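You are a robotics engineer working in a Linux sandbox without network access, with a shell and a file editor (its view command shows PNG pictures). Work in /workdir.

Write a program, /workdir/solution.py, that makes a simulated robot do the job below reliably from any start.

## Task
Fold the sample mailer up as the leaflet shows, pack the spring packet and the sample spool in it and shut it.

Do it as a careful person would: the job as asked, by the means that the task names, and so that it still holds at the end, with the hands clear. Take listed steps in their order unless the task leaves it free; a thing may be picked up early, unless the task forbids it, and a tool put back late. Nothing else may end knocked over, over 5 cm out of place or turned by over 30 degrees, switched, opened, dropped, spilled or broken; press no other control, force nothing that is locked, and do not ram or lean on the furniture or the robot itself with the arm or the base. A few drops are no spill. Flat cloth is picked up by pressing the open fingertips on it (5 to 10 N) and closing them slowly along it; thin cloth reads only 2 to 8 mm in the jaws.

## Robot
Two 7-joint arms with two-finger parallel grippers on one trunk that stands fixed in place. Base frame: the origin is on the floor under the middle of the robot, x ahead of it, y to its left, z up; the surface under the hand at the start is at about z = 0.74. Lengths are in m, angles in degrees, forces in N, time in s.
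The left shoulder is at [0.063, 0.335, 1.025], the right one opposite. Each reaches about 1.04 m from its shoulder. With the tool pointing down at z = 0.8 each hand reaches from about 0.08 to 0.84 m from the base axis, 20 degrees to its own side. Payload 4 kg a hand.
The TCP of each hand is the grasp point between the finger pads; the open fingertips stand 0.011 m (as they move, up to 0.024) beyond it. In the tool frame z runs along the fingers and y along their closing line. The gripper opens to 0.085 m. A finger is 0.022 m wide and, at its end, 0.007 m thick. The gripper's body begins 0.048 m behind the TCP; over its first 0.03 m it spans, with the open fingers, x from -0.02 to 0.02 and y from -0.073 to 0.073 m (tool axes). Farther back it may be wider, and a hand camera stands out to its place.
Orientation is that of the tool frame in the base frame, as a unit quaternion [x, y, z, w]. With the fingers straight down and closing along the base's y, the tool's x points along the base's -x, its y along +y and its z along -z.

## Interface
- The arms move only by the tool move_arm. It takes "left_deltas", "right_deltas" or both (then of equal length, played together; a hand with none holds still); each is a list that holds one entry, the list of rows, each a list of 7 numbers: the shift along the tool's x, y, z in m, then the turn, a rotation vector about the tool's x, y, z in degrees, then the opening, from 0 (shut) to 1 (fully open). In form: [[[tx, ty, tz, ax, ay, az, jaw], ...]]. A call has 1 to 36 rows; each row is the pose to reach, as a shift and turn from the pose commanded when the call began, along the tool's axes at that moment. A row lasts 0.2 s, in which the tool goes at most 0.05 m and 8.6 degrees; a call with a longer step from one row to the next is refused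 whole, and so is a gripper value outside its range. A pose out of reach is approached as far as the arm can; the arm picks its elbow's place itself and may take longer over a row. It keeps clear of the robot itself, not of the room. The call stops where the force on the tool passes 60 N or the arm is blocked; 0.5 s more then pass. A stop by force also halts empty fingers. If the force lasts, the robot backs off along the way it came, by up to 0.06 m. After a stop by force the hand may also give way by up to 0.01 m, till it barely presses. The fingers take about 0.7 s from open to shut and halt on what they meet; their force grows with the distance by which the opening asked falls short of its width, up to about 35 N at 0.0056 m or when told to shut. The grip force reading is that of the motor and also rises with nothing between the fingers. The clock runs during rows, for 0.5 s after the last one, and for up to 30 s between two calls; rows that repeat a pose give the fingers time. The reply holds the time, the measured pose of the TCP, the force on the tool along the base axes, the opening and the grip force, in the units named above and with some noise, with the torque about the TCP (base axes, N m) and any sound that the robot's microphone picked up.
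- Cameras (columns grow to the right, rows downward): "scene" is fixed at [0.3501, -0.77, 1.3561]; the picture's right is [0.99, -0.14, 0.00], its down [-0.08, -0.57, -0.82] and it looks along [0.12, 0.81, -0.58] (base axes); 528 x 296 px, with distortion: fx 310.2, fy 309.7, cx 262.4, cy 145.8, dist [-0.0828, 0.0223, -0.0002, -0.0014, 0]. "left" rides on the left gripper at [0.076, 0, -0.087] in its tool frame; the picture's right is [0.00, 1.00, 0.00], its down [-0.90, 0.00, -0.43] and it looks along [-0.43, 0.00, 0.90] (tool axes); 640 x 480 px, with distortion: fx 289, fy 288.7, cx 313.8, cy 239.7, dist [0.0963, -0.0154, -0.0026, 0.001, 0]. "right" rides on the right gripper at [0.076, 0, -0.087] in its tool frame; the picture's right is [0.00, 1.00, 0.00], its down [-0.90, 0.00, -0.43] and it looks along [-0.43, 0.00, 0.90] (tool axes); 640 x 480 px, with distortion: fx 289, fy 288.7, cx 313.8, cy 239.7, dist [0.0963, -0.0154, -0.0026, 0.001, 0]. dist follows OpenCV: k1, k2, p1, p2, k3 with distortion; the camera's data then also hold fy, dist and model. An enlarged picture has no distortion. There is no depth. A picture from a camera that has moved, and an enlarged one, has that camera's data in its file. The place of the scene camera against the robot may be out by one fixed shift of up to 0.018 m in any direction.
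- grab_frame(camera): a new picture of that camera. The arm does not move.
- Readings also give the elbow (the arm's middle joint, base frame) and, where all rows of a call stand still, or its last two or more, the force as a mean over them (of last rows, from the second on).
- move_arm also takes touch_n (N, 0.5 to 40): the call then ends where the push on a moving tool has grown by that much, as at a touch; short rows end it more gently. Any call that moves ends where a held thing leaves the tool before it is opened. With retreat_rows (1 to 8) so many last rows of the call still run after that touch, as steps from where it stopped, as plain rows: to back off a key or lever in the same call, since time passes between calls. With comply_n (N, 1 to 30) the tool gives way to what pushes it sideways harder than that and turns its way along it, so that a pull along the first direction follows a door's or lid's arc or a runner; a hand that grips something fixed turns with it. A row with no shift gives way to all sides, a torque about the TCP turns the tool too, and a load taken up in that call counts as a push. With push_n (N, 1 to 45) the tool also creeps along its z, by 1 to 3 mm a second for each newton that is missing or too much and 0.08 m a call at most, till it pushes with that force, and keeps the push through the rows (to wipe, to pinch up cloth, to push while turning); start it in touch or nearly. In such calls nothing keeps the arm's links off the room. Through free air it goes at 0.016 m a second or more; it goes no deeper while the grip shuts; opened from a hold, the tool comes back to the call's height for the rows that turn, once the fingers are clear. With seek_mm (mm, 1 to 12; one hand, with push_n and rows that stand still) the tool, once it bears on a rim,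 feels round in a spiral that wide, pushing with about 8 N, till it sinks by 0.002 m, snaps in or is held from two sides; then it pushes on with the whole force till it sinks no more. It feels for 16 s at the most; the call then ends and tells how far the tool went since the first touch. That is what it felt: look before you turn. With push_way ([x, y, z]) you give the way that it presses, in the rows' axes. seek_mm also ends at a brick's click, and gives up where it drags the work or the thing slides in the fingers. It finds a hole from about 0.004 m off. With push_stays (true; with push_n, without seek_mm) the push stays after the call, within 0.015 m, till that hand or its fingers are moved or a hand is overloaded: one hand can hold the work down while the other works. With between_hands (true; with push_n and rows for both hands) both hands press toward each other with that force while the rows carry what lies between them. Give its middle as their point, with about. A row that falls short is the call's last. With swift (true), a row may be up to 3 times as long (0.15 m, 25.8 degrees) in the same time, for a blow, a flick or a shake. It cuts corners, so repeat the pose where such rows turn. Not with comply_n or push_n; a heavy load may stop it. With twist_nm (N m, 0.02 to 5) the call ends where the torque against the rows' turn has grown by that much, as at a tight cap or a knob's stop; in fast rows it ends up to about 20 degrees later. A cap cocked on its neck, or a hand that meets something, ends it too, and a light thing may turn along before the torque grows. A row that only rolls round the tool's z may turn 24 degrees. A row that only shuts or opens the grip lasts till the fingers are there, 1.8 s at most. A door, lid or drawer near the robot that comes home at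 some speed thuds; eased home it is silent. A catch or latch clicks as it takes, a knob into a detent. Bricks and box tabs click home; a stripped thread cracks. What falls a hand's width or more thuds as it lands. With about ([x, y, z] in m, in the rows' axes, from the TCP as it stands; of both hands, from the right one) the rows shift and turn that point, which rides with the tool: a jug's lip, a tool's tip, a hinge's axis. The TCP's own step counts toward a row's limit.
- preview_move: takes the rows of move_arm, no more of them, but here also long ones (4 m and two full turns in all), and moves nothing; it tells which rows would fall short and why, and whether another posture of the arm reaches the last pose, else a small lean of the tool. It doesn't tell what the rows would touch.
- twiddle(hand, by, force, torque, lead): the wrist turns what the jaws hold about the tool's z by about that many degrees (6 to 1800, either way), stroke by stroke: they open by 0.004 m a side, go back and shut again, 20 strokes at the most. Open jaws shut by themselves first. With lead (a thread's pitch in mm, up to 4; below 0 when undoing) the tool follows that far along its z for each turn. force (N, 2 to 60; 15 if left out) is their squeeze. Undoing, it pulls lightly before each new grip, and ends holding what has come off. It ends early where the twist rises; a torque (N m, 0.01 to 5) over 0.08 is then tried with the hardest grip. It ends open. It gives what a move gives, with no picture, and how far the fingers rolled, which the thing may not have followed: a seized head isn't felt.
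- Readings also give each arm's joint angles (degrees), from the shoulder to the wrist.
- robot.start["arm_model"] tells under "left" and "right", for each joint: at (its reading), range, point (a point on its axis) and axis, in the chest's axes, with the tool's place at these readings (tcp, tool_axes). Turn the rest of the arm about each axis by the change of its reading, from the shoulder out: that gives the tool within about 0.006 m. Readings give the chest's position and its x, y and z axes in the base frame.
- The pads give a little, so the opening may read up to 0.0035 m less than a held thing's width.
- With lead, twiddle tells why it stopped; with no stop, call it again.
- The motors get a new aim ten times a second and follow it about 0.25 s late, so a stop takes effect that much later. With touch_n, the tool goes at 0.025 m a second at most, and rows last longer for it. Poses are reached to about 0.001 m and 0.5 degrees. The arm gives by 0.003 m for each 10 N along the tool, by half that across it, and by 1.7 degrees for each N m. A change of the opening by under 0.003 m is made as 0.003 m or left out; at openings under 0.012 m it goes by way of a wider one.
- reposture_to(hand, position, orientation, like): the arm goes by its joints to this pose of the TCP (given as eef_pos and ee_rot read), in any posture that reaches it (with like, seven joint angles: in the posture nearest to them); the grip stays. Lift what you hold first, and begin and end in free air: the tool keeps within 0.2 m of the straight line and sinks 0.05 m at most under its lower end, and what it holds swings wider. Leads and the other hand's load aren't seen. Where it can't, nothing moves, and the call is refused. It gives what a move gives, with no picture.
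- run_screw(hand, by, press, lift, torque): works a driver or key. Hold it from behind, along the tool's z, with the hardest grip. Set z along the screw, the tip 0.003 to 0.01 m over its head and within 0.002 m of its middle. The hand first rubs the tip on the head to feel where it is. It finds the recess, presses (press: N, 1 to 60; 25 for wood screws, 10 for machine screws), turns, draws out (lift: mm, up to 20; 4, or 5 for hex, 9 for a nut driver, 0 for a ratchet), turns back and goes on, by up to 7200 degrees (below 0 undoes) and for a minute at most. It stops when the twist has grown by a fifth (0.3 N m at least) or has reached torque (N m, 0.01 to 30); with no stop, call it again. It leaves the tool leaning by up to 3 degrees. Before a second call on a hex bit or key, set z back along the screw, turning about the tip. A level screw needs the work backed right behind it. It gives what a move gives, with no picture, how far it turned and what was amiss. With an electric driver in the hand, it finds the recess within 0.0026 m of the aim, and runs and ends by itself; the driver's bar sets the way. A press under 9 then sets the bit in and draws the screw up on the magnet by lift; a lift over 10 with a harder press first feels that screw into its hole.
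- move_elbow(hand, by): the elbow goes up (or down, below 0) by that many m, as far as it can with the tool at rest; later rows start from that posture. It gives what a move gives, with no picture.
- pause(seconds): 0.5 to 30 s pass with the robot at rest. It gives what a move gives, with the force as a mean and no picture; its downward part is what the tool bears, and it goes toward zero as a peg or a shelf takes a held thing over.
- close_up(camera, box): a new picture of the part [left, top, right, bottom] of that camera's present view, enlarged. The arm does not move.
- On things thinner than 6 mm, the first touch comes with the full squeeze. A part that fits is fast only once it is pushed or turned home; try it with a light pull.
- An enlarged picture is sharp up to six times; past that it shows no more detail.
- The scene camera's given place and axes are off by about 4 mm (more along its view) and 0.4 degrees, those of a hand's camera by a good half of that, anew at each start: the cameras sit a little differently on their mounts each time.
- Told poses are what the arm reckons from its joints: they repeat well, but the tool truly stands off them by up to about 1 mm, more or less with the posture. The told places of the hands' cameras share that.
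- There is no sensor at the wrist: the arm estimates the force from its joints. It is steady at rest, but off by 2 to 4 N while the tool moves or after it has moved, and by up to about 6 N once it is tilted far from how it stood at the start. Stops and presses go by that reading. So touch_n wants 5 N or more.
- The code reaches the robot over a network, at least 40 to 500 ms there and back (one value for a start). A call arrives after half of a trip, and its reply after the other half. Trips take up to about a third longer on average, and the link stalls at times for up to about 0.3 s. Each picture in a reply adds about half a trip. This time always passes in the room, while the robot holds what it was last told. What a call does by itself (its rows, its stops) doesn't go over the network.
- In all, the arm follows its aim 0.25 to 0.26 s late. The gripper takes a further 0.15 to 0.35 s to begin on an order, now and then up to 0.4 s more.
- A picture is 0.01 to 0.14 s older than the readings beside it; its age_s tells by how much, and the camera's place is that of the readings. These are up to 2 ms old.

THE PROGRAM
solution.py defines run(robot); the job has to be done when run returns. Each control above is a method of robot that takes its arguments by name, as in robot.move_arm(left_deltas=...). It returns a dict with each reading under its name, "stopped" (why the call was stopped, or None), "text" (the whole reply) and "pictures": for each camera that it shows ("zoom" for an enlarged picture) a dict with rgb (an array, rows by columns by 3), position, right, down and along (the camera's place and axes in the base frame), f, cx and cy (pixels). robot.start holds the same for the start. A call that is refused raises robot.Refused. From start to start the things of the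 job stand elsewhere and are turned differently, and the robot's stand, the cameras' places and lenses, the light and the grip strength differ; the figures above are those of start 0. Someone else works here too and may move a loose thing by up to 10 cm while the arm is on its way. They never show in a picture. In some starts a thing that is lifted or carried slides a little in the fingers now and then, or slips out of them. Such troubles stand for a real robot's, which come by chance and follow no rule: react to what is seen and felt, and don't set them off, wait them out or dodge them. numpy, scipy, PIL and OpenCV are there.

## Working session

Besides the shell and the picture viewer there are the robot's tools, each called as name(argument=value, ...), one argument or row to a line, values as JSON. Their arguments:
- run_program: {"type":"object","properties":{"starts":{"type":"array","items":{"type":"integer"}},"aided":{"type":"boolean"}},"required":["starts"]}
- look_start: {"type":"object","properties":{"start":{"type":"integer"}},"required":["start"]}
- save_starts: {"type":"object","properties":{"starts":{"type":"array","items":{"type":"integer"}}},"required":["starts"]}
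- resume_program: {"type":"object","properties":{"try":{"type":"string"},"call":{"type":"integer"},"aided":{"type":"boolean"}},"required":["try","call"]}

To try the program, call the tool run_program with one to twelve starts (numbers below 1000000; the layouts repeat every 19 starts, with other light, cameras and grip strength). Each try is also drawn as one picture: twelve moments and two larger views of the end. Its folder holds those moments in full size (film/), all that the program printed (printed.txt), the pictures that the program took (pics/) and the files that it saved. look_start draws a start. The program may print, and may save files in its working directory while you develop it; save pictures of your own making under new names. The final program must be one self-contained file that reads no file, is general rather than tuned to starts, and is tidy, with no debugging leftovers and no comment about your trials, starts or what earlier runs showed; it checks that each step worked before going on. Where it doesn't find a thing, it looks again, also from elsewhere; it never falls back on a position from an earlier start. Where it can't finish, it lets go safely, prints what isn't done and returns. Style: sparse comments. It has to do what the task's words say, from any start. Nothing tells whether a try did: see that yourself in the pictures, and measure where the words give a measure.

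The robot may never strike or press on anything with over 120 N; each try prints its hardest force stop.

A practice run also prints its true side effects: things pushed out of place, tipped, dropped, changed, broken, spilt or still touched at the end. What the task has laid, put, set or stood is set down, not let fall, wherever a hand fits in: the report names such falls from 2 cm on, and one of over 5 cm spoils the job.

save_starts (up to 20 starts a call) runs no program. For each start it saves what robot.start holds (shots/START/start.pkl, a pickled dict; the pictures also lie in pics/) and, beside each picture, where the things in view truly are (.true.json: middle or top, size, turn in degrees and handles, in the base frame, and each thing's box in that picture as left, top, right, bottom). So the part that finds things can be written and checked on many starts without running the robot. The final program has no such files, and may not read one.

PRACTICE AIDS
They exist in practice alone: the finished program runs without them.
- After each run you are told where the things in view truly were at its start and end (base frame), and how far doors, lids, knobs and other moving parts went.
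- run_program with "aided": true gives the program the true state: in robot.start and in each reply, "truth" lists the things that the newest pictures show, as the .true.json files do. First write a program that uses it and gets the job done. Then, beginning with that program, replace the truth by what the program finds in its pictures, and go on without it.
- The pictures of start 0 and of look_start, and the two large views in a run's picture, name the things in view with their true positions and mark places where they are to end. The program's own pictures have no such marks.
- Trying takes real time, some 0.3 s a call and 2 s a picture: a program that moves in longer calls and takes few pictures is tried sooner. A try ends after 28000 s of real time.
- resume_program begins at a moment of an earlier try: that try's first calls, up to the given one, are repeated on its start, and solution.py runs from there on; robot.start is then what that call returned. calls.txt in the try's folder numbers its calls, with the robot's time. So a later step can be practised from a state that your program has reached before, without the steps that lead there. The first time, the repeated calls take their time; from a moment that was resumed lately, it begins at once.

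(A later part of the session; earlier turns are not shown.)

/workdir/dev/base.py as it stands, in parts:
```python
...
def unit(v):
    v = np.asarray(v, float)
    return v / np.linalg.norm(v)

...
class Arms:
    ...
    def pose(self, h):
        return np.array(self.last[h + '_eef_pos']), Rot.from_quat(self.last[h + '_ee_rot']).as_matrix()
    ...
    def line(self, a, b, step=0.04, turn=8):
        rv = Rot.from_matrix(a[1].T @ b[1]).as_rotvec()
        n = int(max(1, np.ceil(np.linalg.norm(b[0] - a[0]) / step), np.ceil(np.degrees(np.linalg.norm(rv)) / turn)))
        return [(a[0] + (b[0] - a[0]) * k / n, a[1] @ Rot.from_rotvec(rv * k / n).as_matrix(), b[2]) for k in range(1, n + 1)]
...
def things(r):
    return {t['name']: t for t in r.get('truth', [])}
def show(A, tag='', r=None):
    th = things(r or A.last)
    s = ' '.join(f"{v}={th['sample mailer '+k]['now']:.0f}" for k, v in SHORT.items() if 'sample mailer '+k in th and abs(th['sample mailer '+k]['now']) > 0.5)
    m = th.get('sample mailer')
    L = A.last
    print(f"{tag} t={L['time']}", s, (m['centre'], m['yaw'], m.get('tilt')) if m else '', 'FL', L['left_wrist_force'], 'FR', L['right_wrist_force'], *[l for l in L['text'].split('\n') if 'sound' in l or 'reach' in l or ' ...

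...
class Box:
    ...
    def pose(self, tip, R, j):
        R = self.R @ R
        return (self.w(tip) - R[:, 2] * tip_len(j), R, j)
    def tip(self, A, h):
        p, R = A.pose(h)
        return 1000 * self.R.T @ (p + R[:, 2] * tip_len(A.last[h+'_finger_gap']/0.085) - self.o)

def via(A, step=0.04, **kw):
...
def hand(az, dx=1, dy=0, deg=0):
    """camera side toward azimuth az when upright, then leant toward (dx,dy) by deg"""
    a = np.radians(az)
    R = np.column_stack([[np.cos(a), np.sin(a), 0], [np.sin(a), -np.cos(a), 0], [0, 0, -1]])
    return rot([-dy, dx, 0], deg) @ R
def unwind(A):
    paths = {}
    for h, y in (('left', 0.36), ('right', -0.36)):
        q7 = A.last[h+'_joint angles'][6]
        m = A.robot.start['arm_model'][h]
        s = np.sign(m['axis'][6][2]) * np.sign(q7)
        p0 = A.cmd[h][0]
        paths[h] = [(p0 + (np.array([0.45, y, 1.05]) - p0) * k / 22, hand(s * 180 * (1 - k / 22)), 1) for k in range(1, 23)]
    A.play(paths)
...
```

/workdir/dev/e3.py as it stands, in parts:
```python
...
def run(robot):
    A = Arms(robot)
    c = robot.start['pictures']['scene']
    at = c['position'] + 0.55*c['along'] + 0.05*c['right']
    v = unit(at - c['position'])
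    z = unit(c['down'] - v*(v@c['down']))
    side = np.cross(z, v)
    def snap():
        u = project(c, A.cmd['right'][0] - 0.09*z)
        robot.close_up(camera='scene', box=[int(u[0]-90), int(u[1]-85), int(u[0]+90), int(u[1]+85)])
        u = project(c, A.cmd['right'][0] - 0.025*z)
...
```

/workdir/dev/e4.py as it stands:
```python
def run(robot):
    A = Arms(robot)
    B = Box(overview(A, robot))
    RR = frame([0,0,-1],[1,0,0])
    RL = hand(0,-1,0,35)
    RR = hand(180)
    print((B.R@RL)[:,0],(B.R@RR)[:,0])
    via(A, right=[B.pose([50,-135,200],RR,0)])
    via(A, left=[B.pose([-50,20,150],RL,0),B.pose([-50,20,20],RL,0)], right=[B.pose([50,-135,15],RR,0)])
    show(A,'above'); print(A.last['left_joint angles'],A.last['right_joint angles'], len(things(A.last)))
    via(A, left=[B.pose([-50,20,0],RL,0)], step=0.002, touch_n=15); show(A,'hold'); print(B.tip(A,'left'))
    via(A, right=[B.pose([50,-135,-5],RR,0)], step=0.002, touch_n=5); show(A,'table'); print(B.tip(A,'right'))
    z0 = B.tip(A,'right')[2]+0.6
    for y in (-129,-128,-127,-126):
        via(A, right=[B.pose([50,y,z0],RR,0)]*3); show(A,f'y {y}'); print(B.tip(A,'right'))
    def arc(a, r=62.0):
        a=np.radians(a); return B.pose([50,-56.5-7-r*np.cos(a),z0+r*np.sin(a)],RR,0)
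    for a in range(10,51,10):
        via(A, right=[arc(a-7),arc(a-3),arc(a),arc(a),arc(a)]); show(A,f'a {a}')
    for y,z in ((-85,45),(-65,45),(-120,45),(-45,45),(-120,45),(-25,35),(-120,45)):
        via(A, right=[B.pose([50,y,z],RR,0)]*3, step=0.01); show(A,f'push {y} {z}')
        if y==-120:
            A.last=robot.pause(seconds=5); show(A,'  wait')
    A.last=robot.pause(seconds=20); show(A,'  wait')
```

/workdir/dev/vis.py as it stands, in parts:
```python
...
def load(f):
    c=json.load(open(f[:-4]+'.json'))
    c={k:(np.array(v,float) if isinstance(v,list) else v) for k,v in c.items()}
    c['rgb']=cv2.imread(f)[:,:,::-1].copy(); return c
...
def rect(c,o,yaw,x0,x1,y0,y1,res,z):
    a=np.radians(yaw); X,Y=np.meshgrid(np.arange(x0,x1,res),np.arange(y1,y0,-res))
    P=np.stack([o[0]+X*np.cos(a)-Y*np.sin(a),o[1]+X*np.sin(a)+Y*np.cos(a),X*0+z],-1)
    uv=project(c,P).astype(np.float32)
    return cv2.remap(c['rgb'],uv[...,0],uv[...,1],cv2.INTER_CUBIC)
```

```bash
cd /workdir; sed -i "s/\['now'\]:.0f}/['now']:.1f}/" dev/base.py; cat > dev/e5.py <<'EOF'
def run(robot):
    A = Arms(robot)
    B = Box(robot.start)
    RL = hand(90,-1,0.5,30)
    RR = hand(180); off=np.array([11,0,-1.1])
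    P=lambda x,z,y=0: B.pose(np.array([x,y,z])-RR@off,RR,0)
    via(A, left=[B.pose([-10,0,35],RL,0),B.pose([-10,0,12],RL,0)], right=[P(50,40,-135),P(230,30),P(228,0)])
    via(A, left=[B.pose([-10,0,6],RL,0),B.pose([-11,-4,-12],RL,0)],step=0.005); show(A,'hold'); print(B.tip(A,'left'))
    arc=lambda a,r=125: P(93.3+r*np.cos(np.radians(a)),r*np.sin(np.radians(a)))
    via(A, right=[P(223,0),arc(0),arc(0)]); show(A,'in'); print(B.tip(A,'right')+RR@off)
    b=0
    for a in (5,15,30,50,70):
        via(A, right=[arc(t) for t in np.linspace(b,a,6)[1:]]+[arc(a)]*2); show(A,f'a{a}');print(B.tip(A,'right')+RR@off); b=a
    via(A, right=[arc(70,140)]); show(A,'off')
    A.last=robot.pause(seconds=3); show(A,'  wait')
    if things(A.last)['sample mailer right outer wall']['now']>12:
        via(A, right=[P(240,140),P(240,30)])
        RR = hand(180,1,0,45)
        via(A, right=[P(240,20),P(200,20)]); show(A,'under')
        for x,z in ((120,50),(95,50),(160,50),(70,50),(160,50)):
            via(A, right=[P(x,z)]*3, step=0.02); show(A,f'push {x} {z}')
        A.last=robot.pause(seconds=8); show(A,'  wait')
EOF
cat dev/base.py dev/e5.py > solution.py
```

```text
(no output)
```

resume_program(
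  try="006_start1",
  call=5,
  aided=true,
)

```text
start 1: the program ran to its end; ended at 40 s after 10 calls; force stops 0; side effects: sm box is still touched; picture: runs/013_start1/film.png
truly, at the start (base frame, m): sample mailer middle [0.507, -0.047, 0.741], turned -88.0 degrees; spring packet middle [0.376, -0.285, 0.749], turned 62.0 degrees; sample mailer inside top [0.511, -0.047, 0.743], turned -88.0 degrees; sample spool middle [0.579, 0.328, 0.749], turned -118.0 degrees; sample mailer right outer wall middle [0.511, -0.172, 0.741], turned to -0.0 degrees (shut 90.0, open 0.0); sample mailer right wall top middle [0.512, -0.207, 0.741], turned to 0.0 degrees (shut 90.0, open 0.0); sample mailer right inner wall middle [0.513, -0.241, 0.741], turned to 0.0 degrees (shut 90.0, open 0.0); sample mailer left inner wall middle [0.502, 0.147, 0.741], turned to 0.0 degrees (shut 90.0, open 0.0); sample mailer right front ear middle [0.424, -0.164, 0.741], turned to -0.0 degrees (shut 90.0, open 0.0); sample mailer right back ear middle [0.597, -0.159, 0.741], turned to 0.0 degrees (shut 90.0, open 0.0); sample mailer left wall top middle [0.503, 0.113, 0.741], turned to 0.0 degrees (shut 90.0, open 0.0); sample mailer left outer wall middle [0.504, 0.078, 0.741], turned to -0.0 degrees (shut 90.0, open 0.0); sample mailer front wall middle [0.42, -0.049, 0.741], turned to 0.0 degrees (shut 90.0, open 0.0); sample mailer back wall middle [0.595, -0.044, 0.741], turned to -0.0 degrees (shut 90.0, open 0.0); sample mailer left front ear middle [0.417, 0.065, 0.741], turned to -0.0 degrees (shut 90.0, open 0.0); sample mailer left back ear middle [0.591, 0.071, 0.741], turned to 0.0 degrees (shut 90.0, open 0.0)
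truly, at the end (base frame, m): sample mailer middle [0.507, -0.047, 0.741], turned -88.0 degrees; spring packet middle [0.376, -0.285, 0.749], turned 62.0 degrees; sample mailer inside top [0.511, -0.047, 0.743], turned -88.0 degrees; sample spool middle [0.579, 0.328, 0.749], turned -118.0 degrees; sample mailer back wall middle [0.596, -0.044, 0.741], turned to 0.0 degrees (shut 90.0, open 0.0); sample mailer front wall middle [0.42, -0.05, 0.741], turned to 0.0 degrees (shut 90.0, open 0.0); sample mailer left outer wall middle [0.504, 0.078, 0.741], turned to 0.0 degrees (shut 90.0, open 0.0); sample mailer left back ear middle [0.591, 0.071, 0.741], turned to 0.0 degrees (shut 90.0, open 0.0); sample mailer left front ear middle [0.417, 0.065, 0.741], turned to 0.0 degrees (shut 90.0, open 0.0); sample mailer left wall top middle [0.503, 0.113, 0.742], turned to -0.0 degrees (shut 90.0, open 0.0); sample mailer right outer wall middle [0.511, -0.172, 0.742], turned to 0.8 degrees (shut 90.0, open 0.0); sample mailer right wall top middle [0.512, -0.207, 0.742], turned to -0.7 degrees (shut 90.0, open 0.0); sample mailer right inner wall middle [0.513, -0.241, 0.742], turned to -0.6 degrees (shut 90.0, open 0.0); sample mailer right back ear middle [0.597, -0.159, 0.741], turned to 0.0 degrees (shut 90.0, open 0.0); sample mailer right front ear middle [0.424, -0.164, 0.742], turned to 0.0 degrees (shut 90.0, open 0.0); sample mailer lid middle [0.682, -0.042, 0.741], turned to -0.0 degrees (shut 90.0, open 0.0)
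truly, parts that move: sample mailer right outer wall turns from 90 (shut) to 0 (open) degrees: -0 at the start, -0 to 2.3 on the way, 0.8 at the end; sample mailer right wall top turns from 90 (shut) to 0 (open) degrees: 0 at the start, -0.7 to 12.9 on the way, -0.7 at the end; sample mailer right inner wall turns from 90 (shut) to 0 (open) degrees: 0 at the start, -0.6 to 12.6 on the way, -0.6 at the end; sample mailer left inner wall turns from 90 (shut) to 0 (open) degrees: 0 at the start, 0 to 0 on the way, 0 at the end; sample mailer right front ear turns from 90 (shut) to 0 (open) degrees: -0 at the start, -0 to -0 on the way, 0 at the end; sample mailer right back ear turns from 90 (shut) to 0 (open) degrees: 0 at the start, 0 to 0 on the way, 0 at the end; sample mailer left wall top turns from 90 (shut) to 0 (open) degrees: 0 at the start, 0 to 0 on the way, -0 at the end; sample mailer left outer wall turns from 90 (shut) to 0 (open) degrees: -0 at the start, -0 to -0 on the way, 0 at the end
hold t=21.5  ([0.507, -0.047, 0.741], -88.0, 0) FL [-2.8, 4.5, 24.9] FR [-0.3, -0.6, 2.1]
[-9.657   0.173   4.7073]
in t=23.0  ([0.507, -0.047, 0.741], -88.0, 0) FL [-2.9, 4.8, 25.0] FR [1.3, -9.5, 4.1]
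[224.8099   0.6952  -0.2148]
a5 t=25.4 rO=2.0 rT=2.8 rI=2.6 ([0.507, -0.047, 0.741], -88.0, 0) FL [-2.9, 4.8, 25.0] FR [-0.2, -10.8, 2.4]
[224.0159   0.9174  10.6852]
a15 t=27.7 rO=2.3 rT=12.9 rI=12.6 ([0.507, -0.047, 0.741], -88.0, 0) FL [-2.9, 4.7, 25.0] FR [0.4, -6.2, 2.2]
[217.8728   0.7897  32.7838]
a30 t=30.0 rO=0.8 rT=-0.7 rI=-0.6 ([0.507, -0.047, 0.741], -88.0, 0) FL [-2.8, 4.6, 24.9] FR [-0.6, -0.7, 3.5]
[201.237   -0.0428  61.9833]
a50 t=32.3 rO=0.8 rT=-0.7 rI=-0.6 ([0.507, -0.047, 0.741], -88.0, 0) FL [-2.8, 4.7, 24.8] FR [1.4, -1.9, 3.1]
[173.137    0.3522  95.5833]
a70 t=34.7 rO=0.8 rT=-0.7 rI=-0.6 ([0.507, -0.047, 0.741], -88.0, 0) FL [-2.8, 4.3, 24.8] FR [-0.7, -1.1, 0.4]
[135.321    0.3217 116.8833]
off t=35.9 rO=0.8 rT=-0.7 rI=-0.6 ([0.507, -0.047, 0.741], -88.0, 0) FL [-2.7, 4.6, 24.9] FR [0.0, -2.7, 1.7]
  wait t=39.7 rO=0.8 rT=-0.7 rI=-0.6 ([0.507, -0.047, 0.741], -88.0, 0) FL [-2.8, 4.5, 24.9] FR [0.2, -2.3, 2.0]
```

```bash
cd /workdir; cat > dev/e5.py <<'EOF'
def run(robot):
    A = Arms(robot)
    B = Box(robot.start)
    RL = hand(90,-1,0.5,30)
    X=25
    via(A, left=[B.pose([-10,5,35],RL,0),B.pose([X,5,12],RL,0)], right=[B.pose([X,-140,13],hand(70),0)])
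    via(A, left=[B.pose([X,5,6],RL,0),B.pose([X-4,-2,-20],RL,0)],step=0.008); show(A,'hold'); print(B.tip(A,'left'))
    RR=hand(90); off=np.array([11,0,-1.1])
    P=lambda y,z,X=X: B.pose(np.array([X,y,z])-RR@off,RR,0)
    arc=lambda a,r=49: P(-56.5-r*np.cos(np.radians(a)),0.5+r*np.sin(np.radians(a)))
    via(A, right=[P(-128,12),P(-124,0),P(-124,0),P(-119,0),P(-114,0),P(-110,0),arc(0),arc(0)]); show(A,'in'); print(B.tip(A,'right')+RR@off)
    b=0
    for a in (12,20,28,36,48):
        via(A, right=[arc(t) for t in np.linspace(b,a,4)[1:]]+[arc(a)]*1); show(A,f'a{a}');print(B.tip(A,'right')+RR@off); b=a
    if things(A.last)['sample mailer front wall']['now']<12: return
    via(A, right=[arc(48,60),arc(45,75),P(-130,50)]); show(A,'off')
    via(A, left=[B.pose([X,5,15],RL,0),B.pose([-50,30,15],RL,0),B.pose([-52,28,-8],RL,0)])
    RR=hand(90,0,-1,20)
    for y,z in ((-126,8),(-110,8),(-80,30),(-58,45),(-120,45),(-35,45),(-120,45),(-15,35),(-120,45)):
        if y>-60: RR=hand(160)
        via(A, right=[P(y,z,55)]*3, step=0.02); show(A,f'push {y} {z}')
    A.last=robot.pause(seconds=8); show(A,'  wait')
EOF
cat dev/base.py dev/e5.py > solution.py
```

```text
(no output)
```

resume_program(
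  try="006_start1",
  call=5,
  aided=true,
)

```text
start 1: the program ran to its end; ended at 33 s after 8 calls; force stops 0; side effects: sm box is still touched; picture: runs/014_start1/film.png
truly, at the start (base frame, m): sample mailer middle [0.507, -0.047, 0.741], turned -88.0 degrees; spring packet middle [0.376, -0.285, 0.749], turned 62.0 degrees; sample mailer inside top [0.511, -0.047, 0.743], turned -88.0 degrees; sample spool middle [0.579, 0.328, 0.749], turned -118.0 degrees; sample mailer right outer wall middle [0.511, -0.172, 0.741], turned to -0.0 degrees (shut 90.0, open 0.0); sample mailer right wall top middle [0.512, -0.207, 0.741], turned to 0.0 degrees (shut 90.0, open 0.0); sample mailer right inner wall middle [0.513, -0.241, 0.741], turned to 0.0 degrees (shut 90.0, open 0.0); sample mailer left inner wall middle [0.502, 0.147, 0.741], turned to 0.0 degrees (shut 90.0, open 0.0); sample mailer right front ear middle [0.424, -0.164, 0.741], turned to -0.0 degrees (shut 90.0, open 0.0); sample mailer right back ear middle [0.597, -0.159, 0.741], turned to 0.0 degrees (shut 90.0, open 0.0); sample mailer left wall top middle [0.503, 0.113, 0.741], turned to 0.0 degrees (shut 90.0, open 0.0); sample mailer left outer wall middle [0.504, 0.078, 0.741], turned to -0.0 degrees (shut 90.0, open 0.0); sample mailer front wall middle [0.42, -0.049, 0.741], turned to 0.0 degrees (shut 90.0, open 0.0); sample mailer back wall middle [0.595, -0.044, 0.741], turned to -0.0 degrees (shut 90.0, open 0.0); sample mailer left front ear middle [0.417, 0.065, 0.741], turned to -0.0 degrees (shut 90.0, open 0.0); sample mailer left back ear middle [0.591, 0.071, 0.741], turned to 0.0 degrees (shut 90.0, open 0.0)
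truly, at the end (base frame, m): sample mailer middle [0.511, -0.047, 0.741], turned -88.0 degrees; spring packet middle [0.376, -0.285, 0.749], turned 62.0 degrees; sample mailer inside top [0.515, -0.046, 0.743], turned -88.0 degrees; sample spool middle [0.579, 0.328, 0.749], turned -118.0 degrees; sample mailer front wall middle [0.424, -0.05, 0.742], turned to 0.2 degrees (shut 90.0, open 0.0); sample mailer back wall middle [0.6, -0.043, 0.741], turned to 0.0 degrees (shut 90.0, open 0.0); sample mailer right front ear middle [0.429, -0.165, 0.742], turned to 0.0 degrees (shut 90.0, open 0.0); sample mailer right outer wall middle [0.516, -0.171, 0.742], turned to 0.0 degrees (shut 90.0, open 0.0); sample mailer right back ear middle [0.603, -0.158, 0.742], turned to 0.0 degrees (shut 90.0, open 0.0); sample mailer left outer wall middle [0.507, 0.078, 0.742], turned to 0.1 degrees (shut 90.0, open 0.0); sample mailer right wall top middle [0.518, -0.206, 0.742], turned to -0.0 degrees (shut 90.0, open 0.0); sample mailer left front ear middle [0.42, 0.065, 0.742], turned to 0.0 degrees (shut 90.0, open 0.0); sample mailer left back ear middle [0.594, 0.072, 0.742], turned to 0.0 degrees (shut 90.0, open 0.0); sample mailer lid middle [0.686, -0.04, 0.741], turned to -0.0 degrees (shut 90.0, open 0.0); sample mailer left wall top middle [0.505, 0.113, 0.742], turned to 0.0 degrees (shut 90.0, open 0.0); sample mailer right inner wall middle [0.519, -0.241, 0.742], turned to -0.0 degrees (shut 90.0, open 0.0)
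truly, parts that move: sample mailer right outer wall turns from 90 (shut) to 0 (open) degrees: -0 at the start, -0 to -0 on the way, 0 at the end; sample mailer right wall top turns from 90 (shut) to 0 (open) degrees: 0 at the start, 0 to 0 on the way, -0 at the end; sample mailer right inner wall turns from 90 (shut) to 0 (open) degrees: 0 at the start, 0 to 0 on the way, -0 at the end; sample mailer left inner wall turns from 90 (shut) to 0 (open) degrees: 0 at the start, 0 to 0 on the way, 0 at the end; sample mailer right front ear turns from 90 (shut) to 0 (open) degrees: -0 at the start, -0 to -0 on the way, 0 at the end; sample mailer right back ear turns from 90 (shut) to 0 (open) degrees: 0 at the start, 0 to 0 on the way, 0 at the end; sample mailer left wall top turns from 90 (shut) to 0 (open) degrees: 0 at the start, 0 to 0 on the way, 0 at the end; sample mailer left outer wall turns from 90 (shut) to 0 (open) degrees: -0 at the start, -0 to 0.1 on the way, 0.1 at the end
hold t=21.4  ([0.507, -0.047, 0.741], -88.0, 0) FL [-2.8, 2.3, 33.3] FR [-0.6, -0.8, 2.2]
[25.8334  4.9112  4.5085]
in t=24.3  ([0.511, -0.046, 0.741], -88.0, 0) FL [0.4, 2.1, 32.3] FR [-13.8, -1.3, 7.4]
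[  25.1196 -115.7172    0.3883]
a12 t=26.0 F=6.8 ([0.511, -0.046, 0.741], -88.0, 0) FL [1.0, 1.9, 31.8] FR [-13.3, -1.5, 0.2]
[  25.3587 -114.4201    8.0904]
a20 t=27.7 F=12.0 ([0.511, -0.047, 0.741], -88.0, 0) FL [1.1, 1.8, 31.5] FR [-14.8, -1.1, 0.4]
[  25.2855 -113.5146   13.4929]
a28 t=29.4  ([0.511, -0.047, 0.741], -88.0, 0) FL [0.9, 2.0, 31.9] FR [0.3, -2.0, 2.2]
[  24.9089 -100.0718   22.8833]
a36 t=31.0  ([0.511, -0.047, 0.741], -88.0, 0) FL [1.0, 2.0, 32.0] FR [0.1, -0.7, 2.9]
[ 24.5165 -96.2591  28.8833]
a48 t=32.8  ([0.511, -0.047, 0.741], -88.0, 0) FL [1.1, 1.8, 31.9] FR [0.0, -0.8, 1.6]
[ 24.7287 -88.7621  36.4833]
```

```bash
cd /workdir
cat > dev/kin.py <<'EOF'
class Kin:
    def __init__(self, model, chest):
        self.at = np.array(model['at']); self.lim = np.array(model['range'])
        self.pt = np.array(model['point']) + chest
        self.ax = np.array([unit(a) for a in model['axis']])
        self.tcp = np.array(model['tcp']) + chest
        self.R = Rot.from_matrix(np.array(model['tool_axes']).T).as_matrix()
        self.K = np.array([np.cross(np.eye(3), a) for a in self.ax]); self.KK = self.K @ self.K
    def fk(self, q):
        t = np.radians(q - self.at)[:, None, None]
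        turns = np.eye(3) + np.sin(t) * self.K + (1 - np.cos(t)) * self.KK
        R, o = np.eye(3), np.zeros(3); P, X = np.empty((7, 3)), np.empty((7, 3))
        for i in range(7):
            P[i] = R @ self.pt[i] + o; X[i] = R @ self.ax[i]
            R = R @ turns[i]; o = P[i] - R @ self.pt[i]
        p = R @ self.tcp + o
        return p, R @ self.R, np.vstack([np.cross(X, p - P).T, X.T]), P
    def ik(self, p, R, q, n=40):
        q = np.array(q, float); mid = self.lim.mean(1); half = (self.lim[:, 1] - self.lim[:, 0]) / 2
        for i in range(n):
            p1, R1, J, _ = self.fk(q)
            e = np.r_[p - p1, Rot.from_matrix(R @ R1.T).as_rotvec()]
            if i > 2 and np.abs(e).max() < 1e-4: break
            Ji = J.T @ np.linalg.inv(J @ J.T + 1e-4 * np.eye(6))
            u = (q - mid) / half
            d = np.degrees(Ji @ e - (np.eye(7) - Ji @ J) @ (0.1 * u ** 9))
            q = np.clip(q + d * min(1, 15 / np.abs(d).max()), self.lim[:, 0], self.lim[:, 1])
        return q, np.linalg.norm(e[:3]) * 1000 + np.degrees(np.linalg.norm(e[3:]))
EOF
python3 - <<'EOF'
exec(open('dev/base.py').read()); exec(open('dev/kin.py').read())
import pickle,json,sys
sys.path.insert(0,'dev'); from vis import *
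for i in range(19):
    s=pickle.load(open(f'shots/{i}/start.pkl','rb'))
    print(i,s['left_joint angles'],s['right_joint angles'],s['arm_model']['left']['point'][1],s['arm_model']['right']['point'][1])
ims=[]
for i in range(19):
    s=pickle.load(open(f'shots/{i}/start.pkl','rb'))
    im=rect(s['pictures']['scene'],(0,0),-90,-0.6,0.6,0.1,1.1,0.0035,0.74)[:,:,::-1].copy()
    for x in np.arange(0.2,1.1,0.1):
        v=int((1.1-x)/0.0035); cv2.line(im,(165,v),(177,v),(0,0,255)); cv2.putText(im,f'{x:.1f}',(0,v+3),0,0.35,(0,255,255))
    cv2.putText(im,str(i),(300,20),0,0.6,(0,255,0),2)
    ims.append(im)
ims.append(ims[0]*0)
cv2.imwrite('pics/a.jpg',np.vstack([np.hstack(ims[r*5:r*5+5]) for r in range(4)]))
EOF
```

```text
0 [29.8, 30.0, 46.5, 85.0, -22.1, 74.4, -161.2] [-4.0, 30.0, -39.0, 77.3, 18.6, 79.0, 145.2] [0.0627, 0.3347, 0.0] [0.0596, -0.3354, 0.0]
1 [-10.3, 24.7, -35.2, 87.2, 14.6, 72.7, 153.2] [-11.2, 31.8, -48.2, 81.0, 23.5, 77.7, 142.1] [0.059, 0.3353, 0.0] [0.059, -0.3353, 0.0]
2 [8.9, 23.3, -32.8, 80.5, 12.6, 79.9, 138.2] [47.2, 28.1, 85.4, 101.5, -28.7, 77.7, -135.8] [0.0608, 0.3353, 0.0] [0.0639, -0.3337, 0.0]
3 [26.4, 23.1, -11.5, 71.0, 4.5, 86.2, 142.7] [-45.5, 35.5, -86.1, 89.1, 35.4, 88.4, 139.2] [0.0624, 0.3348, 0.0] [0.0562, -0.3338, 0.0]
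4 [-17.2, 34.6, -45.1, 81.4, 24.7, 74.1, 150.5] [-2.4, 20.0, -40.6, 85.1, 13.1, 79.7, 141.1] [0.0584, 0.3351, 0.0] [0.0598, -0.3354, 0.0]
5 [136.2, -44.6, 79.9, 87.1, 44.4, 99.1, 128.7] [8.7, 35.2, -30.5, 72.9, 17.5, 76.3, 141.4] [0.0637, 0.3261, 0.0] [0.0608, -0.3353, 0.0]
6 [-10.0, 24.5, -38.5, 78.5, 15.1, 82.1, 152.0] [-1.5, 31.6, -40.1, 72.9, 19.8, 82.3, 143.2] [0.0591, 0.3353, 0.0] [0.0599, -0.3354, 0.0]
7 [-36.5, 42.9, -69.8, 83.8, 40.3, 81.2, 145.8] [3.5, 22.1, -37.3, 82.3, 13.4, 80.1, 139.0] [0.0568, 0.3343, 0.0] [0.0603, -0.3354, 0.0]
8 [-5.9, 14.1, -35.5, 89.3, 8.3, 79.3, 149.7] [-14.8, 31.9, -49.3, 86.7, 24.8, 72.8, 142.3] [0.0594, 0.3353, 0.0] [0.0586, -0.3352, 0.0]
9 [12.1, 20.1, -25.4, 78.3, 8.6, 83.5, 143.1] [33.3, 32.2, 56.4, 86.4, -27.2, 75.9, -154.3] [0.0611, 0.3353, 0.0] [0.0629, -0.3345, 0.0]
10 [-6.1, 28.5, -40.7, 75.5, 18.4, 82.4, 146.6] [-28.4, 30.9, -67.7, 80.6, 28.4, 86.9, 142.3] [0.0594, 0.3353, 0.0] [0.0574, -0.3347, 0.0]
11 [-5.7, 22.8, -29.1, 82.8, 11.1, 77.4, 156.1] [-24.6, 33.6, -64.8, 84.3, 30.5, 81.2, 139.0] [0.0595, 0.3353, 0.0] [0.0578, -0.3349, 0.0]
12 [-6.9, 33.2, -43.2, 83.5, 23.2, 72.4, 141.4] [-23.7, 32.0, -57.1, 91.0, 27.9, 72.3, 141.8] [0.0594, 0.3353, 0.0] [0.0578, -0.3349, 0.0]
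13 [-24.3, 37.0, -69.8, 83.1, 34.7, 83.7, 134.8] [-18.6, 29.9, -54.4, 81.9, 24.2, 80.5, 143.9] [0.0578, 0.3349, 0.0] [0.0583, -0.3351, 0.0]
14 [-1.0, 18.5, -36.6, 86.0, 11.2, 79.1, 143.6] [-40.6, 39.6, -83.9, 92.4, 39.5, 84.1, 133.7] [0.0599, 0.3354, 0.0] [0.0565, -0.3341, 0.0]
15 [-7.4, 31.7, -43.9, 80.7, 22.2, 76.3, 142.6] [-5.6, 19.3, -44.0, 82.9, 13.3, 83.2, 141.7] [0.0593, 0.3353, 0.0] [0.0595, -0.3353, 0.0]
16 [-33.8, 37.8, -66.8, 82.5, 34.6, 82.0, 146.8] [0.3, 32.9, -38.0, 75.7, 19.9, 78.0, 142.2] [0.057, 0.3345, 0.0] [0.06, -0.3354, 0.0]
17 [-30.5, 37.1, -56.9, 81.7, 31.1, 77.8, 152.4] [-34.6, 5.6, 7.8, 97.3, -0.7, 77.1, -137.5] [0.0573, 0.3346, 0.0] [0.0569, -0.3344, 0.0]
18 [-26.7, 45.5, -66.5, 77.6, 41.2, 82.6, 142.1] [-0.7, 31.7, -35.7, 79.6, 18.5, 74.6, 144.1] [0.0576, 0.3348, 0.0] [0.0599, -0.3354, 0.0]
```

View /workdir/pics/a.jpg

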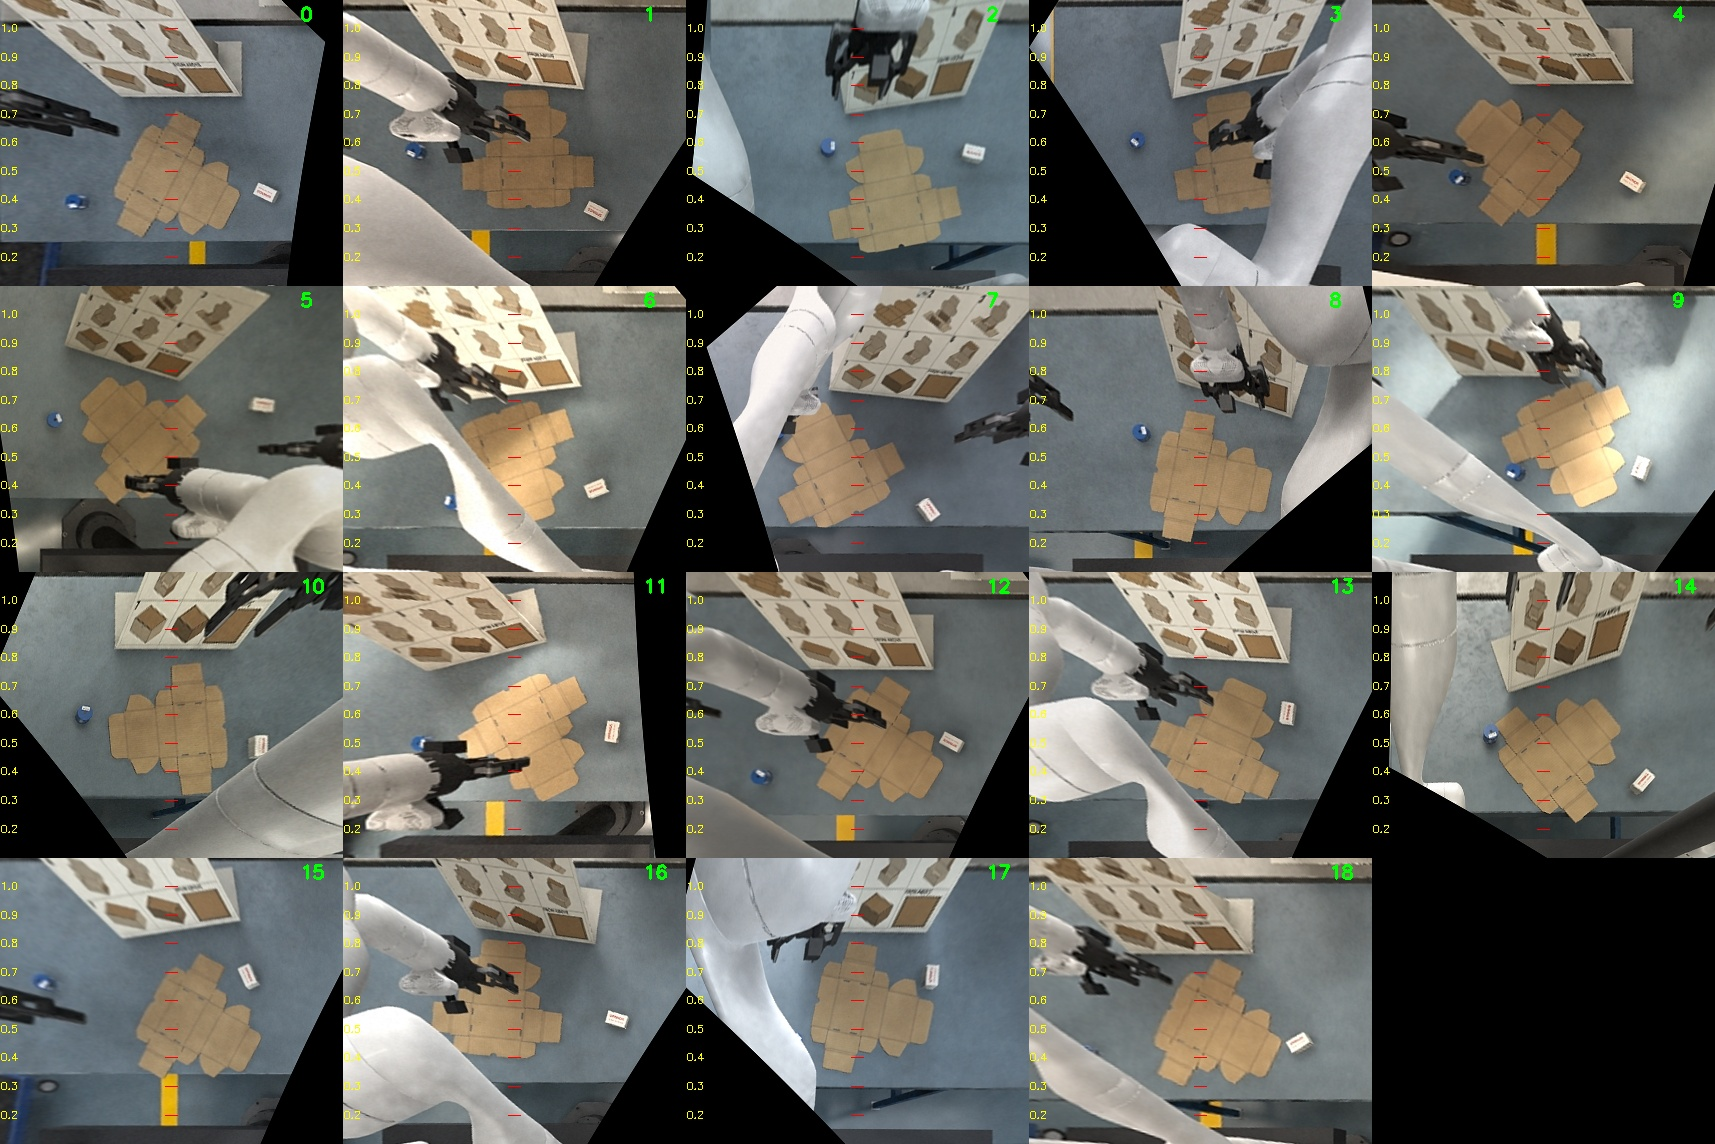

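```bash
cd /workdir; cat > dev/e5.py <<'EOF'
def run(robot):
    A = Arms(robot)
    B = Box(robot.start)
    RL=hand(90); RR=hand(90)
    via(A, left=[B.pose([-185,75,40],RL,0),B.pose([-185,75,-0.3],RL,0)], right=[B.pose([185,75,40],RR,0),B.pose([185,75,-0.3],RR,0)])
    via(A, left=[B.pose([-185,-65,-0.3],RL,0)], right=[B.pose([185,-65,-0.3],RR,0)],step=0.015); show(A,'pushed')
    B0=B; B=Box(A.last)
    RL2 = hand(90,-1,0.7,30); RR2=hand(90,0,-1,35)
    via(A, left=[B0.pose([-185,-60,40],RL,0),B.pose([-30,20,30],RL2,0),B.pose([-30,20,6],RL2,0),B.pose([-33,18,-10],RL2,0)], right=[B0.pose([185,-60,40],RR,0),B.pose([35,-140,40],RR2,0),B.pose([35,-140,-15],RR2,0),B.pose([35,-118,-15],RR2,0)]); show(A,'under'); print(A.last['right_joint angles'])
    P=lambda y,z,R=RR2: B.pose([35,y,z],R,0)
    for y,z in ((-118,-5),(-115,0),(-112,10),(-100,10),(-85,10),(-130,10)):
        via(A, right=[P(y,z)]*3, step=0.01); show(A,f'push {y} {z}')
    for y,z,R in ((-85,10,RR2),(-69,40,RR),(-110,10,RR2),(-69,40,RR),(-45,40,RR),(-100,25,RR),(-69,40,RR),(-22,30,RR),(-100,35,RR)):
        via(A, right=[P(y,z,R)]*3, step=0.02); show(A,f'push {y} {z}')
    A.last=robot.pause(seconds=3); show(A,'  wait')
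    A.last=robot.pause(seconds=10); show(A,'  wait')
EOF
cat dev/base.py dev/e5.py > solution.py
```

```text
(no output)
```

resume_program(
  try="006_start1",
  call=5,
  aided=true,
)

```text
start 1: the program ran to its end; ended at 74 s after 20 calls; force stops 0; side effects: sm box is still touched; picture: runs/015_start1/film.png
truly, at the start (base frame, m): sample mailer middle [0.507, -0.047, 0.741], turned -88.0 degrees; spring packet middle [0.376, -0.285, 0.749], turned 62.0 degrees; sample mailer inside top [0.511, -0.047, 0.743], turned -88.0 degrees; sample spool middle [0.579, 0.328, 0.749], turned -118.0 degrees; sample mailer right outer wall middle [0.511, -0.172, 0.741], turned to -0.0 degrees (shut 90.0, open 0.0); sample mailer right wall top middle [0.512, -0.207, 0.741], turned to 0.0 degrees (shut 90.0, open 0.0); sample mailer right inner wall middle [0.513, -0.241, 0.741], turned to 0.0 degrees (shut 90.0, open 0.0); sample mailer left inner wall middle [0.502, 0.147, 0.741], turned to 0.0 degrees (shut 90.0, open 0.0); sample mailer right front ear middle [0.424, -0.164, 0.741], turned to -0.0 degrees (shut 90.0, open 0.0); sample mailer right back ear middle [0.597, -0.159, 0.741], turned to 0.0 degrees (shut 90.0, open 0.0); sample mailer left wall top middle [0.503, 0.113, 0.741], turned to 0.0 degrees (shut 90.0, open 0.0); sample mailer left outer wall middle [0.504, 0.078, 0.741], turned to -0.0 degrees (shut 90.0, open 0.0); sample mailer front wall middle [0.42, -0.049, 0.741], turned to 0.0 degrees (shut 90.0, open 0.0); sample mailer back wall middle [0.595, -0.044, 0.741], turned to -0.0 degrees (shut 90.0, open 0.0); sample mailer left front ear middle [0.417, 0.065, 0.741], turned to -0.0 degrees (shut 90.0,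 open 0.0); sample mailer left back ear middle [0.591, 0.071, 0.741], turned to 0.0 degrees (shut 90.0, open 0.0)
truly, at the end (base frame, m): sample mailer middle [0.379, -0.049, 0.741], turned -88.0 degrees; spring packet middle [0.325, -0.302, 0.749], turned 116.0 degrees; sample mailer inside top [0.383, -0.049, 0.743], turned -88.0 degrees; sample spool middle [0.579, 0.328, 0.749], turned -118.0 degrees; sample mailer back wall middle [0.467, -0.046, 0.741], turned to -0.0 degrees (shut 90.0, open 0.0); sample mailer left outer wall middle [0.376, 0.076, 0.742], turned to 0.0 degrees (shut 90.0, open 0.0); sample mailer left back ear middle [0.463, 0.068, 0.742], turned to 0.0 degrees (shut 90.0, open 0.0); sample mailer right outer wall middle [0.383, -0.174, 0.742], turned to 0.0 degrees (shut 90.0, open 0.0); sample mailer right front ear middle [0.296, -0.166, 0.742], turned to 0.0 degrees (shut 90.0, open 0.0); sample mailer front wall middle [0.292, -0.051, 0.741], turned to -0.0 degrees (shut 90.0, open 0.0); sample mailer left wall top middle [0.375, 0.111, 0.742], turned to -0.0 degrees (shut 90.0, open 0.0); sample mailer right wall top middle [0.384, -0.209, 0.742], turned to -0.0 degrees (shut 90.0, open 0.0); sample mailer left front ear middle [0.289, 0.064, 0.741], turned to 0.0 degrees (shut 90.0, open 0.0); sample mailer lid middle [0.554, -0.044, 0.741], turned to 0.0 degrees (shut 90.0, open 0.0); sample mailer left inner wall middle [0.374, 0.145, 0.742], turned to 0.0 degrees (shut 90.0, open 0.0); sample mailer right inner wall middle [0.385, -0.243, 0.741], turned to 0.0 degrees (shut 90.0, open 0.0)
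truly, parts that move: sample mailer right outer wall turns from 90 (shut) to 0 (open) degrees: -0 at the start, -0 to -0 on the way, 0 at the end; sample mailer right wall top turns from 90 (shut) to 0 (open) degrees: 0 at the start, 0 to 0 on the way, -0 at the end; sample mailer right inner wall turns from 90 (shut) to 0 (open) degrees: 0 at the start, 0 to 0 on the way, 0 at the end; sample mailer left inner wall turns from 90 (shut) to 0 (open) degrees: 0 at the start, 0 to 0 on the way, 0 at the end; sample mailer right front ear turns from 90 (shut) to 0 (open) degrees: -0 at the start, -0 to -0 on the way, 0 at the end; sample mailer right back ear turns from 90 (shut) to 0 (open) degrees: 0 at the start, 0 to 0 on the way, 0 at the end; sample mailer left wall top turns from 90 (shut) to 0 (open) degrees: 0 at the start, 0 to 0 on the way, -0 at the end; sample mailer left outer wall turns from 90 (shut) to 0 (open) degrees: -0 at the start, -0 to -0 on the way, 0 at the end
pushed t=22.4  ([0.379, -0.049, 0.742], -88.0, 0) FL [0.4, -0.3, -0.8] FR [0.7, 0.6, 1.7]
under t=30.2  ([0.379, -0.049, 0.742], -88.0, 0) FL [-0.2, 0.4, 3.3] FR [-1.2, -2.8, 2.5] right hand out of reach, approached as far as the arm can: row 7 (row 7: joint 4 at its end (1 is at the shoulder); short by 0.01 m and 2.0 degrees)
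[11.2, 68.0, -85.3, 145.2, 91.3, 90.8, -154.0]
push -118 -5 t=31.9  ([0.379, -0.049, 0.742], -88.0, 0) FL [-0.2, 0.5, 3.4] FR [0.7, -1.6, 0.9]
push -115 0 t=33.4  ([0.379, -0.049, 0.742], -88.0, 0) FL [-0.1, 0.2, 3.5] FR [1.4, -1.4, 3.5]
push -112 10 t=35.1  ([0.379, -0.049, 0.742], -88.0, 0) FL [-0.1, 0.3, 3.5] FR [0.5, -1.8, -1.2]
push -100 10 t=36.8  ([0.379, -0.049, 0.742], -88.0, 0) FL [-0.1, 0.4, 3.6] FR [-0.4, -2.8, 1.1]
push -85 10 t=38.6  ([0.379, -0.049, 0.742], -88.0, 0) FL [-0.1, 0.2, 3.6] FR [0.2, -2.5, 0.4]
push -130 10 t=40.9  ([0.379, -0.049, 0.742], -88.0, 0) FL [-0.2, 0.2, 3.7] FR [-0.9, -2.6, 0.4]
push -85 10 t=42.8  ([0.379, -0.049, 0.742], -88.0, 0) FL [-0.1, 0.1, 3.6] FR [-1.3, -2.5, -0.8]
push -69 40 t=45.1  ([0.379, -0.049, 0.742], -88.0, 0) FL [-0.1, 0.1, 3.6] FR [-0.4, -1.3, 2.5]
push -110 10 t=47.5  ([0.379, -0.049, 0.742], -88.0, 0) FL [-0.1, 0.0, 3.9] FR [0.3, -2.4, 1.0]
push -69 40 t=49.9  ([0.379, -0.049, 0.742], -88.0, 0) FL [-0.4, 0.4, 3.6] FR [1.2, -0.2, 2.5]
push -45 40 t=51.7  ([0.379, -0.049, 0.742], -88.0, 0) FL [-0.3, 0.4, 3.7] FR [-1.1, -1.2, 3.2]
push -100 25 t=53.6  ([0.379, -0.049, 0.742], -88.0, 0) FL [-0.2, 0.5, 3.8] FR [-1.0, -1.9, 1.7]
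push -69 40 t=55.2  ([0.379, -0.049, 0.742], -88.0, 0) FL [-0.3, 0.4, 3.6] FR [0.3, -1.3, 2.8]
push -22 30 t=57.1  ([0.379, -0.049, 0.742], -88.0, 0) FL [-0.2, 0.3, 3.8] FR [0.4, -0.5, 4.3]
push -100 35 t=59.2  ([0.379, -0.049, 0.742], -88.0, 0) FL [-0.3, 0.3, 3.7] FR [-0.6, 0.4, 1.6]
  wait t=63.1  ([0.379, -0.049, 0.742], -88.0, 0) FL [-0.1, 0.3, 3.7] FR [-0.8, 0.5, 1.6]
  wait t=74.0  ([0.379, -0.049, 0.741], -88.0, 0) FL [-0.1, 0.4, 3.7] FR [-0.6, 0.5, 1.7]
```

```bash
cd /workdir; python3 -c "
import cv2
im=cv2.imread('runs/015_start1/film.png'); cv2.imwrite('pics/a.jpg',im)"; cat runs/015_start1/calls.txt | head -12
```

```text
1 5.1 s move_arm
2 7.8 s move_arm
3 8.2 s grab_frame
4 11.7 s move_arm
5 15.7 s move_arm
6 19.5 s move_arm
7 22.4 s move_arm
8 30.2 s move_arm
9 31.9 s move_arm
10 33.4 s move_arm
11 35.1 s move_arm
12 36.8 s move_arm
```

View /workdir/pics/a.jpg

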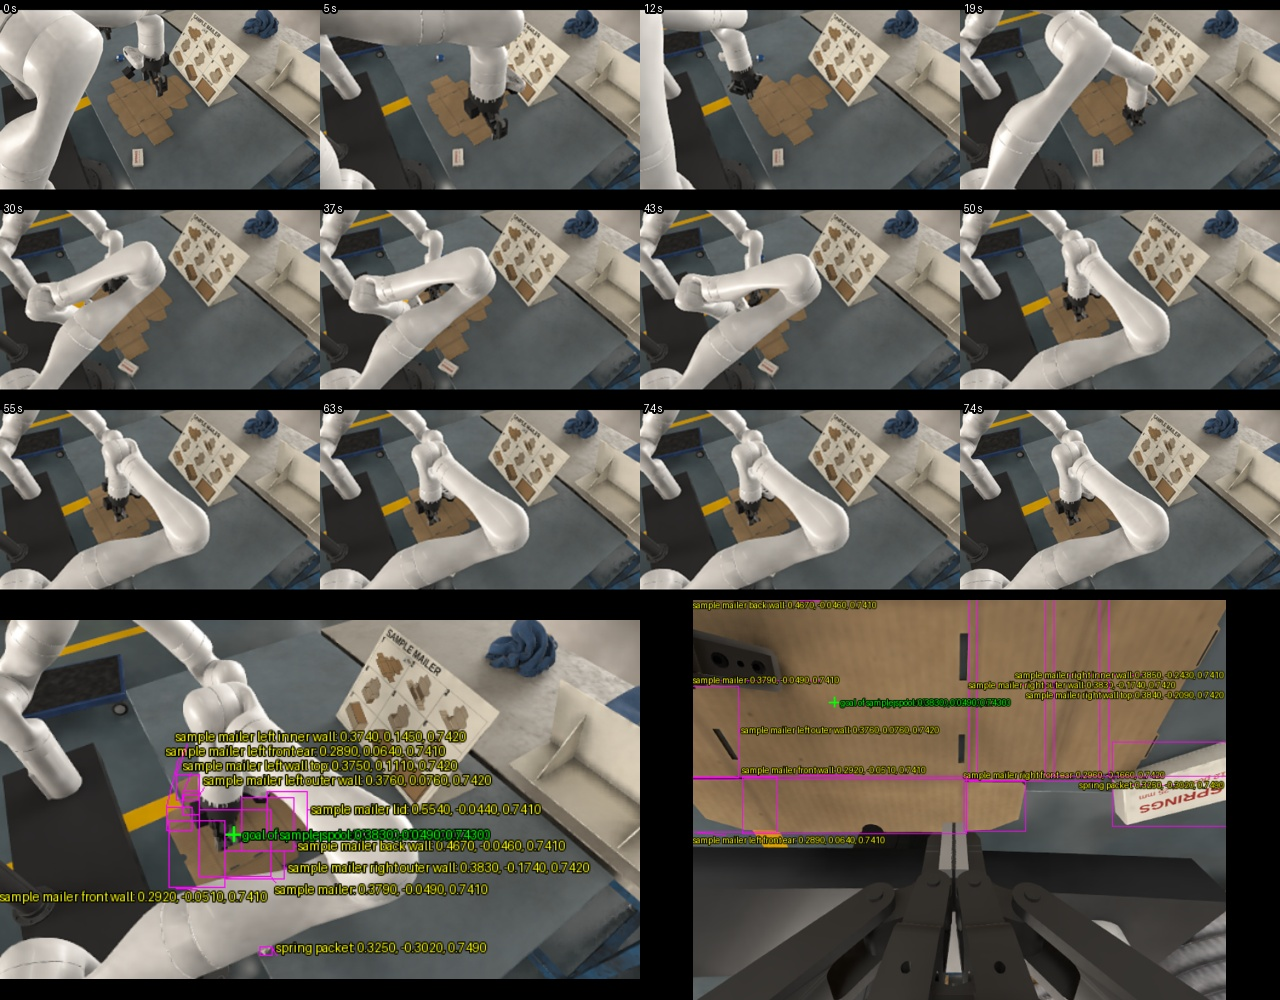

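```bash
cd /workdir; cat > dev/e5.py <<'EOF'
def run(robot):
    A = Arms(robot)
    B = Box(robot.start)
    RL=hand(90); RR=hand(90)
    RL2 = hand(90,-0.7,1,35); RR2=hand(90,0,-1,30)
    X=-35
    via(A, left=[B.pose([-185,70,40],RL,0),B.pose([-30,30,30],RL2,0),B.pose([-30,30,6],RL2,0),B.pose([-33,28,-10],RL2,0)], right=[B.pose([185,70,40],RR,0),B.pose([X,-140,40],RR,0),B.pose([X,-140,-15],RR2,0),B.pose([X,-122,-15],RR2,0)]); show(A,'under'); print(A.last['right_joint angles'])
    P=lambda y,z,R=RR2: B.pose([X,y,z],R,0)
    for y,z in ((-112,-15),(-112,-5),(-112,0),(-112,8),(-100,8),(-85,8),(-125,8)):
        via(A, right=[P(y,z)]*3, step=0.01); show(A,f'push {y} {z}')
    for y,z,R in ((-85,10,RR2),(-69,40,RR),(-110,10,RR2),(-69,40,RR),(-45,40,RR),(-100,25,RR),(-69,40,RR),(-22,30,RR),(-100,35,RR)):
        via(A, right=[P(y,z,R)]*3, step=0.02); show(A,f'push {y} {z}')
    A.last=robot.pause(seconds=3); show(A,'  wait')
    A.last=robot.pause(seconds=10); show(A,'  wait')
EOF
cat dev/base.py dev/e5.py > solution.py
```

```text
(no output)
```

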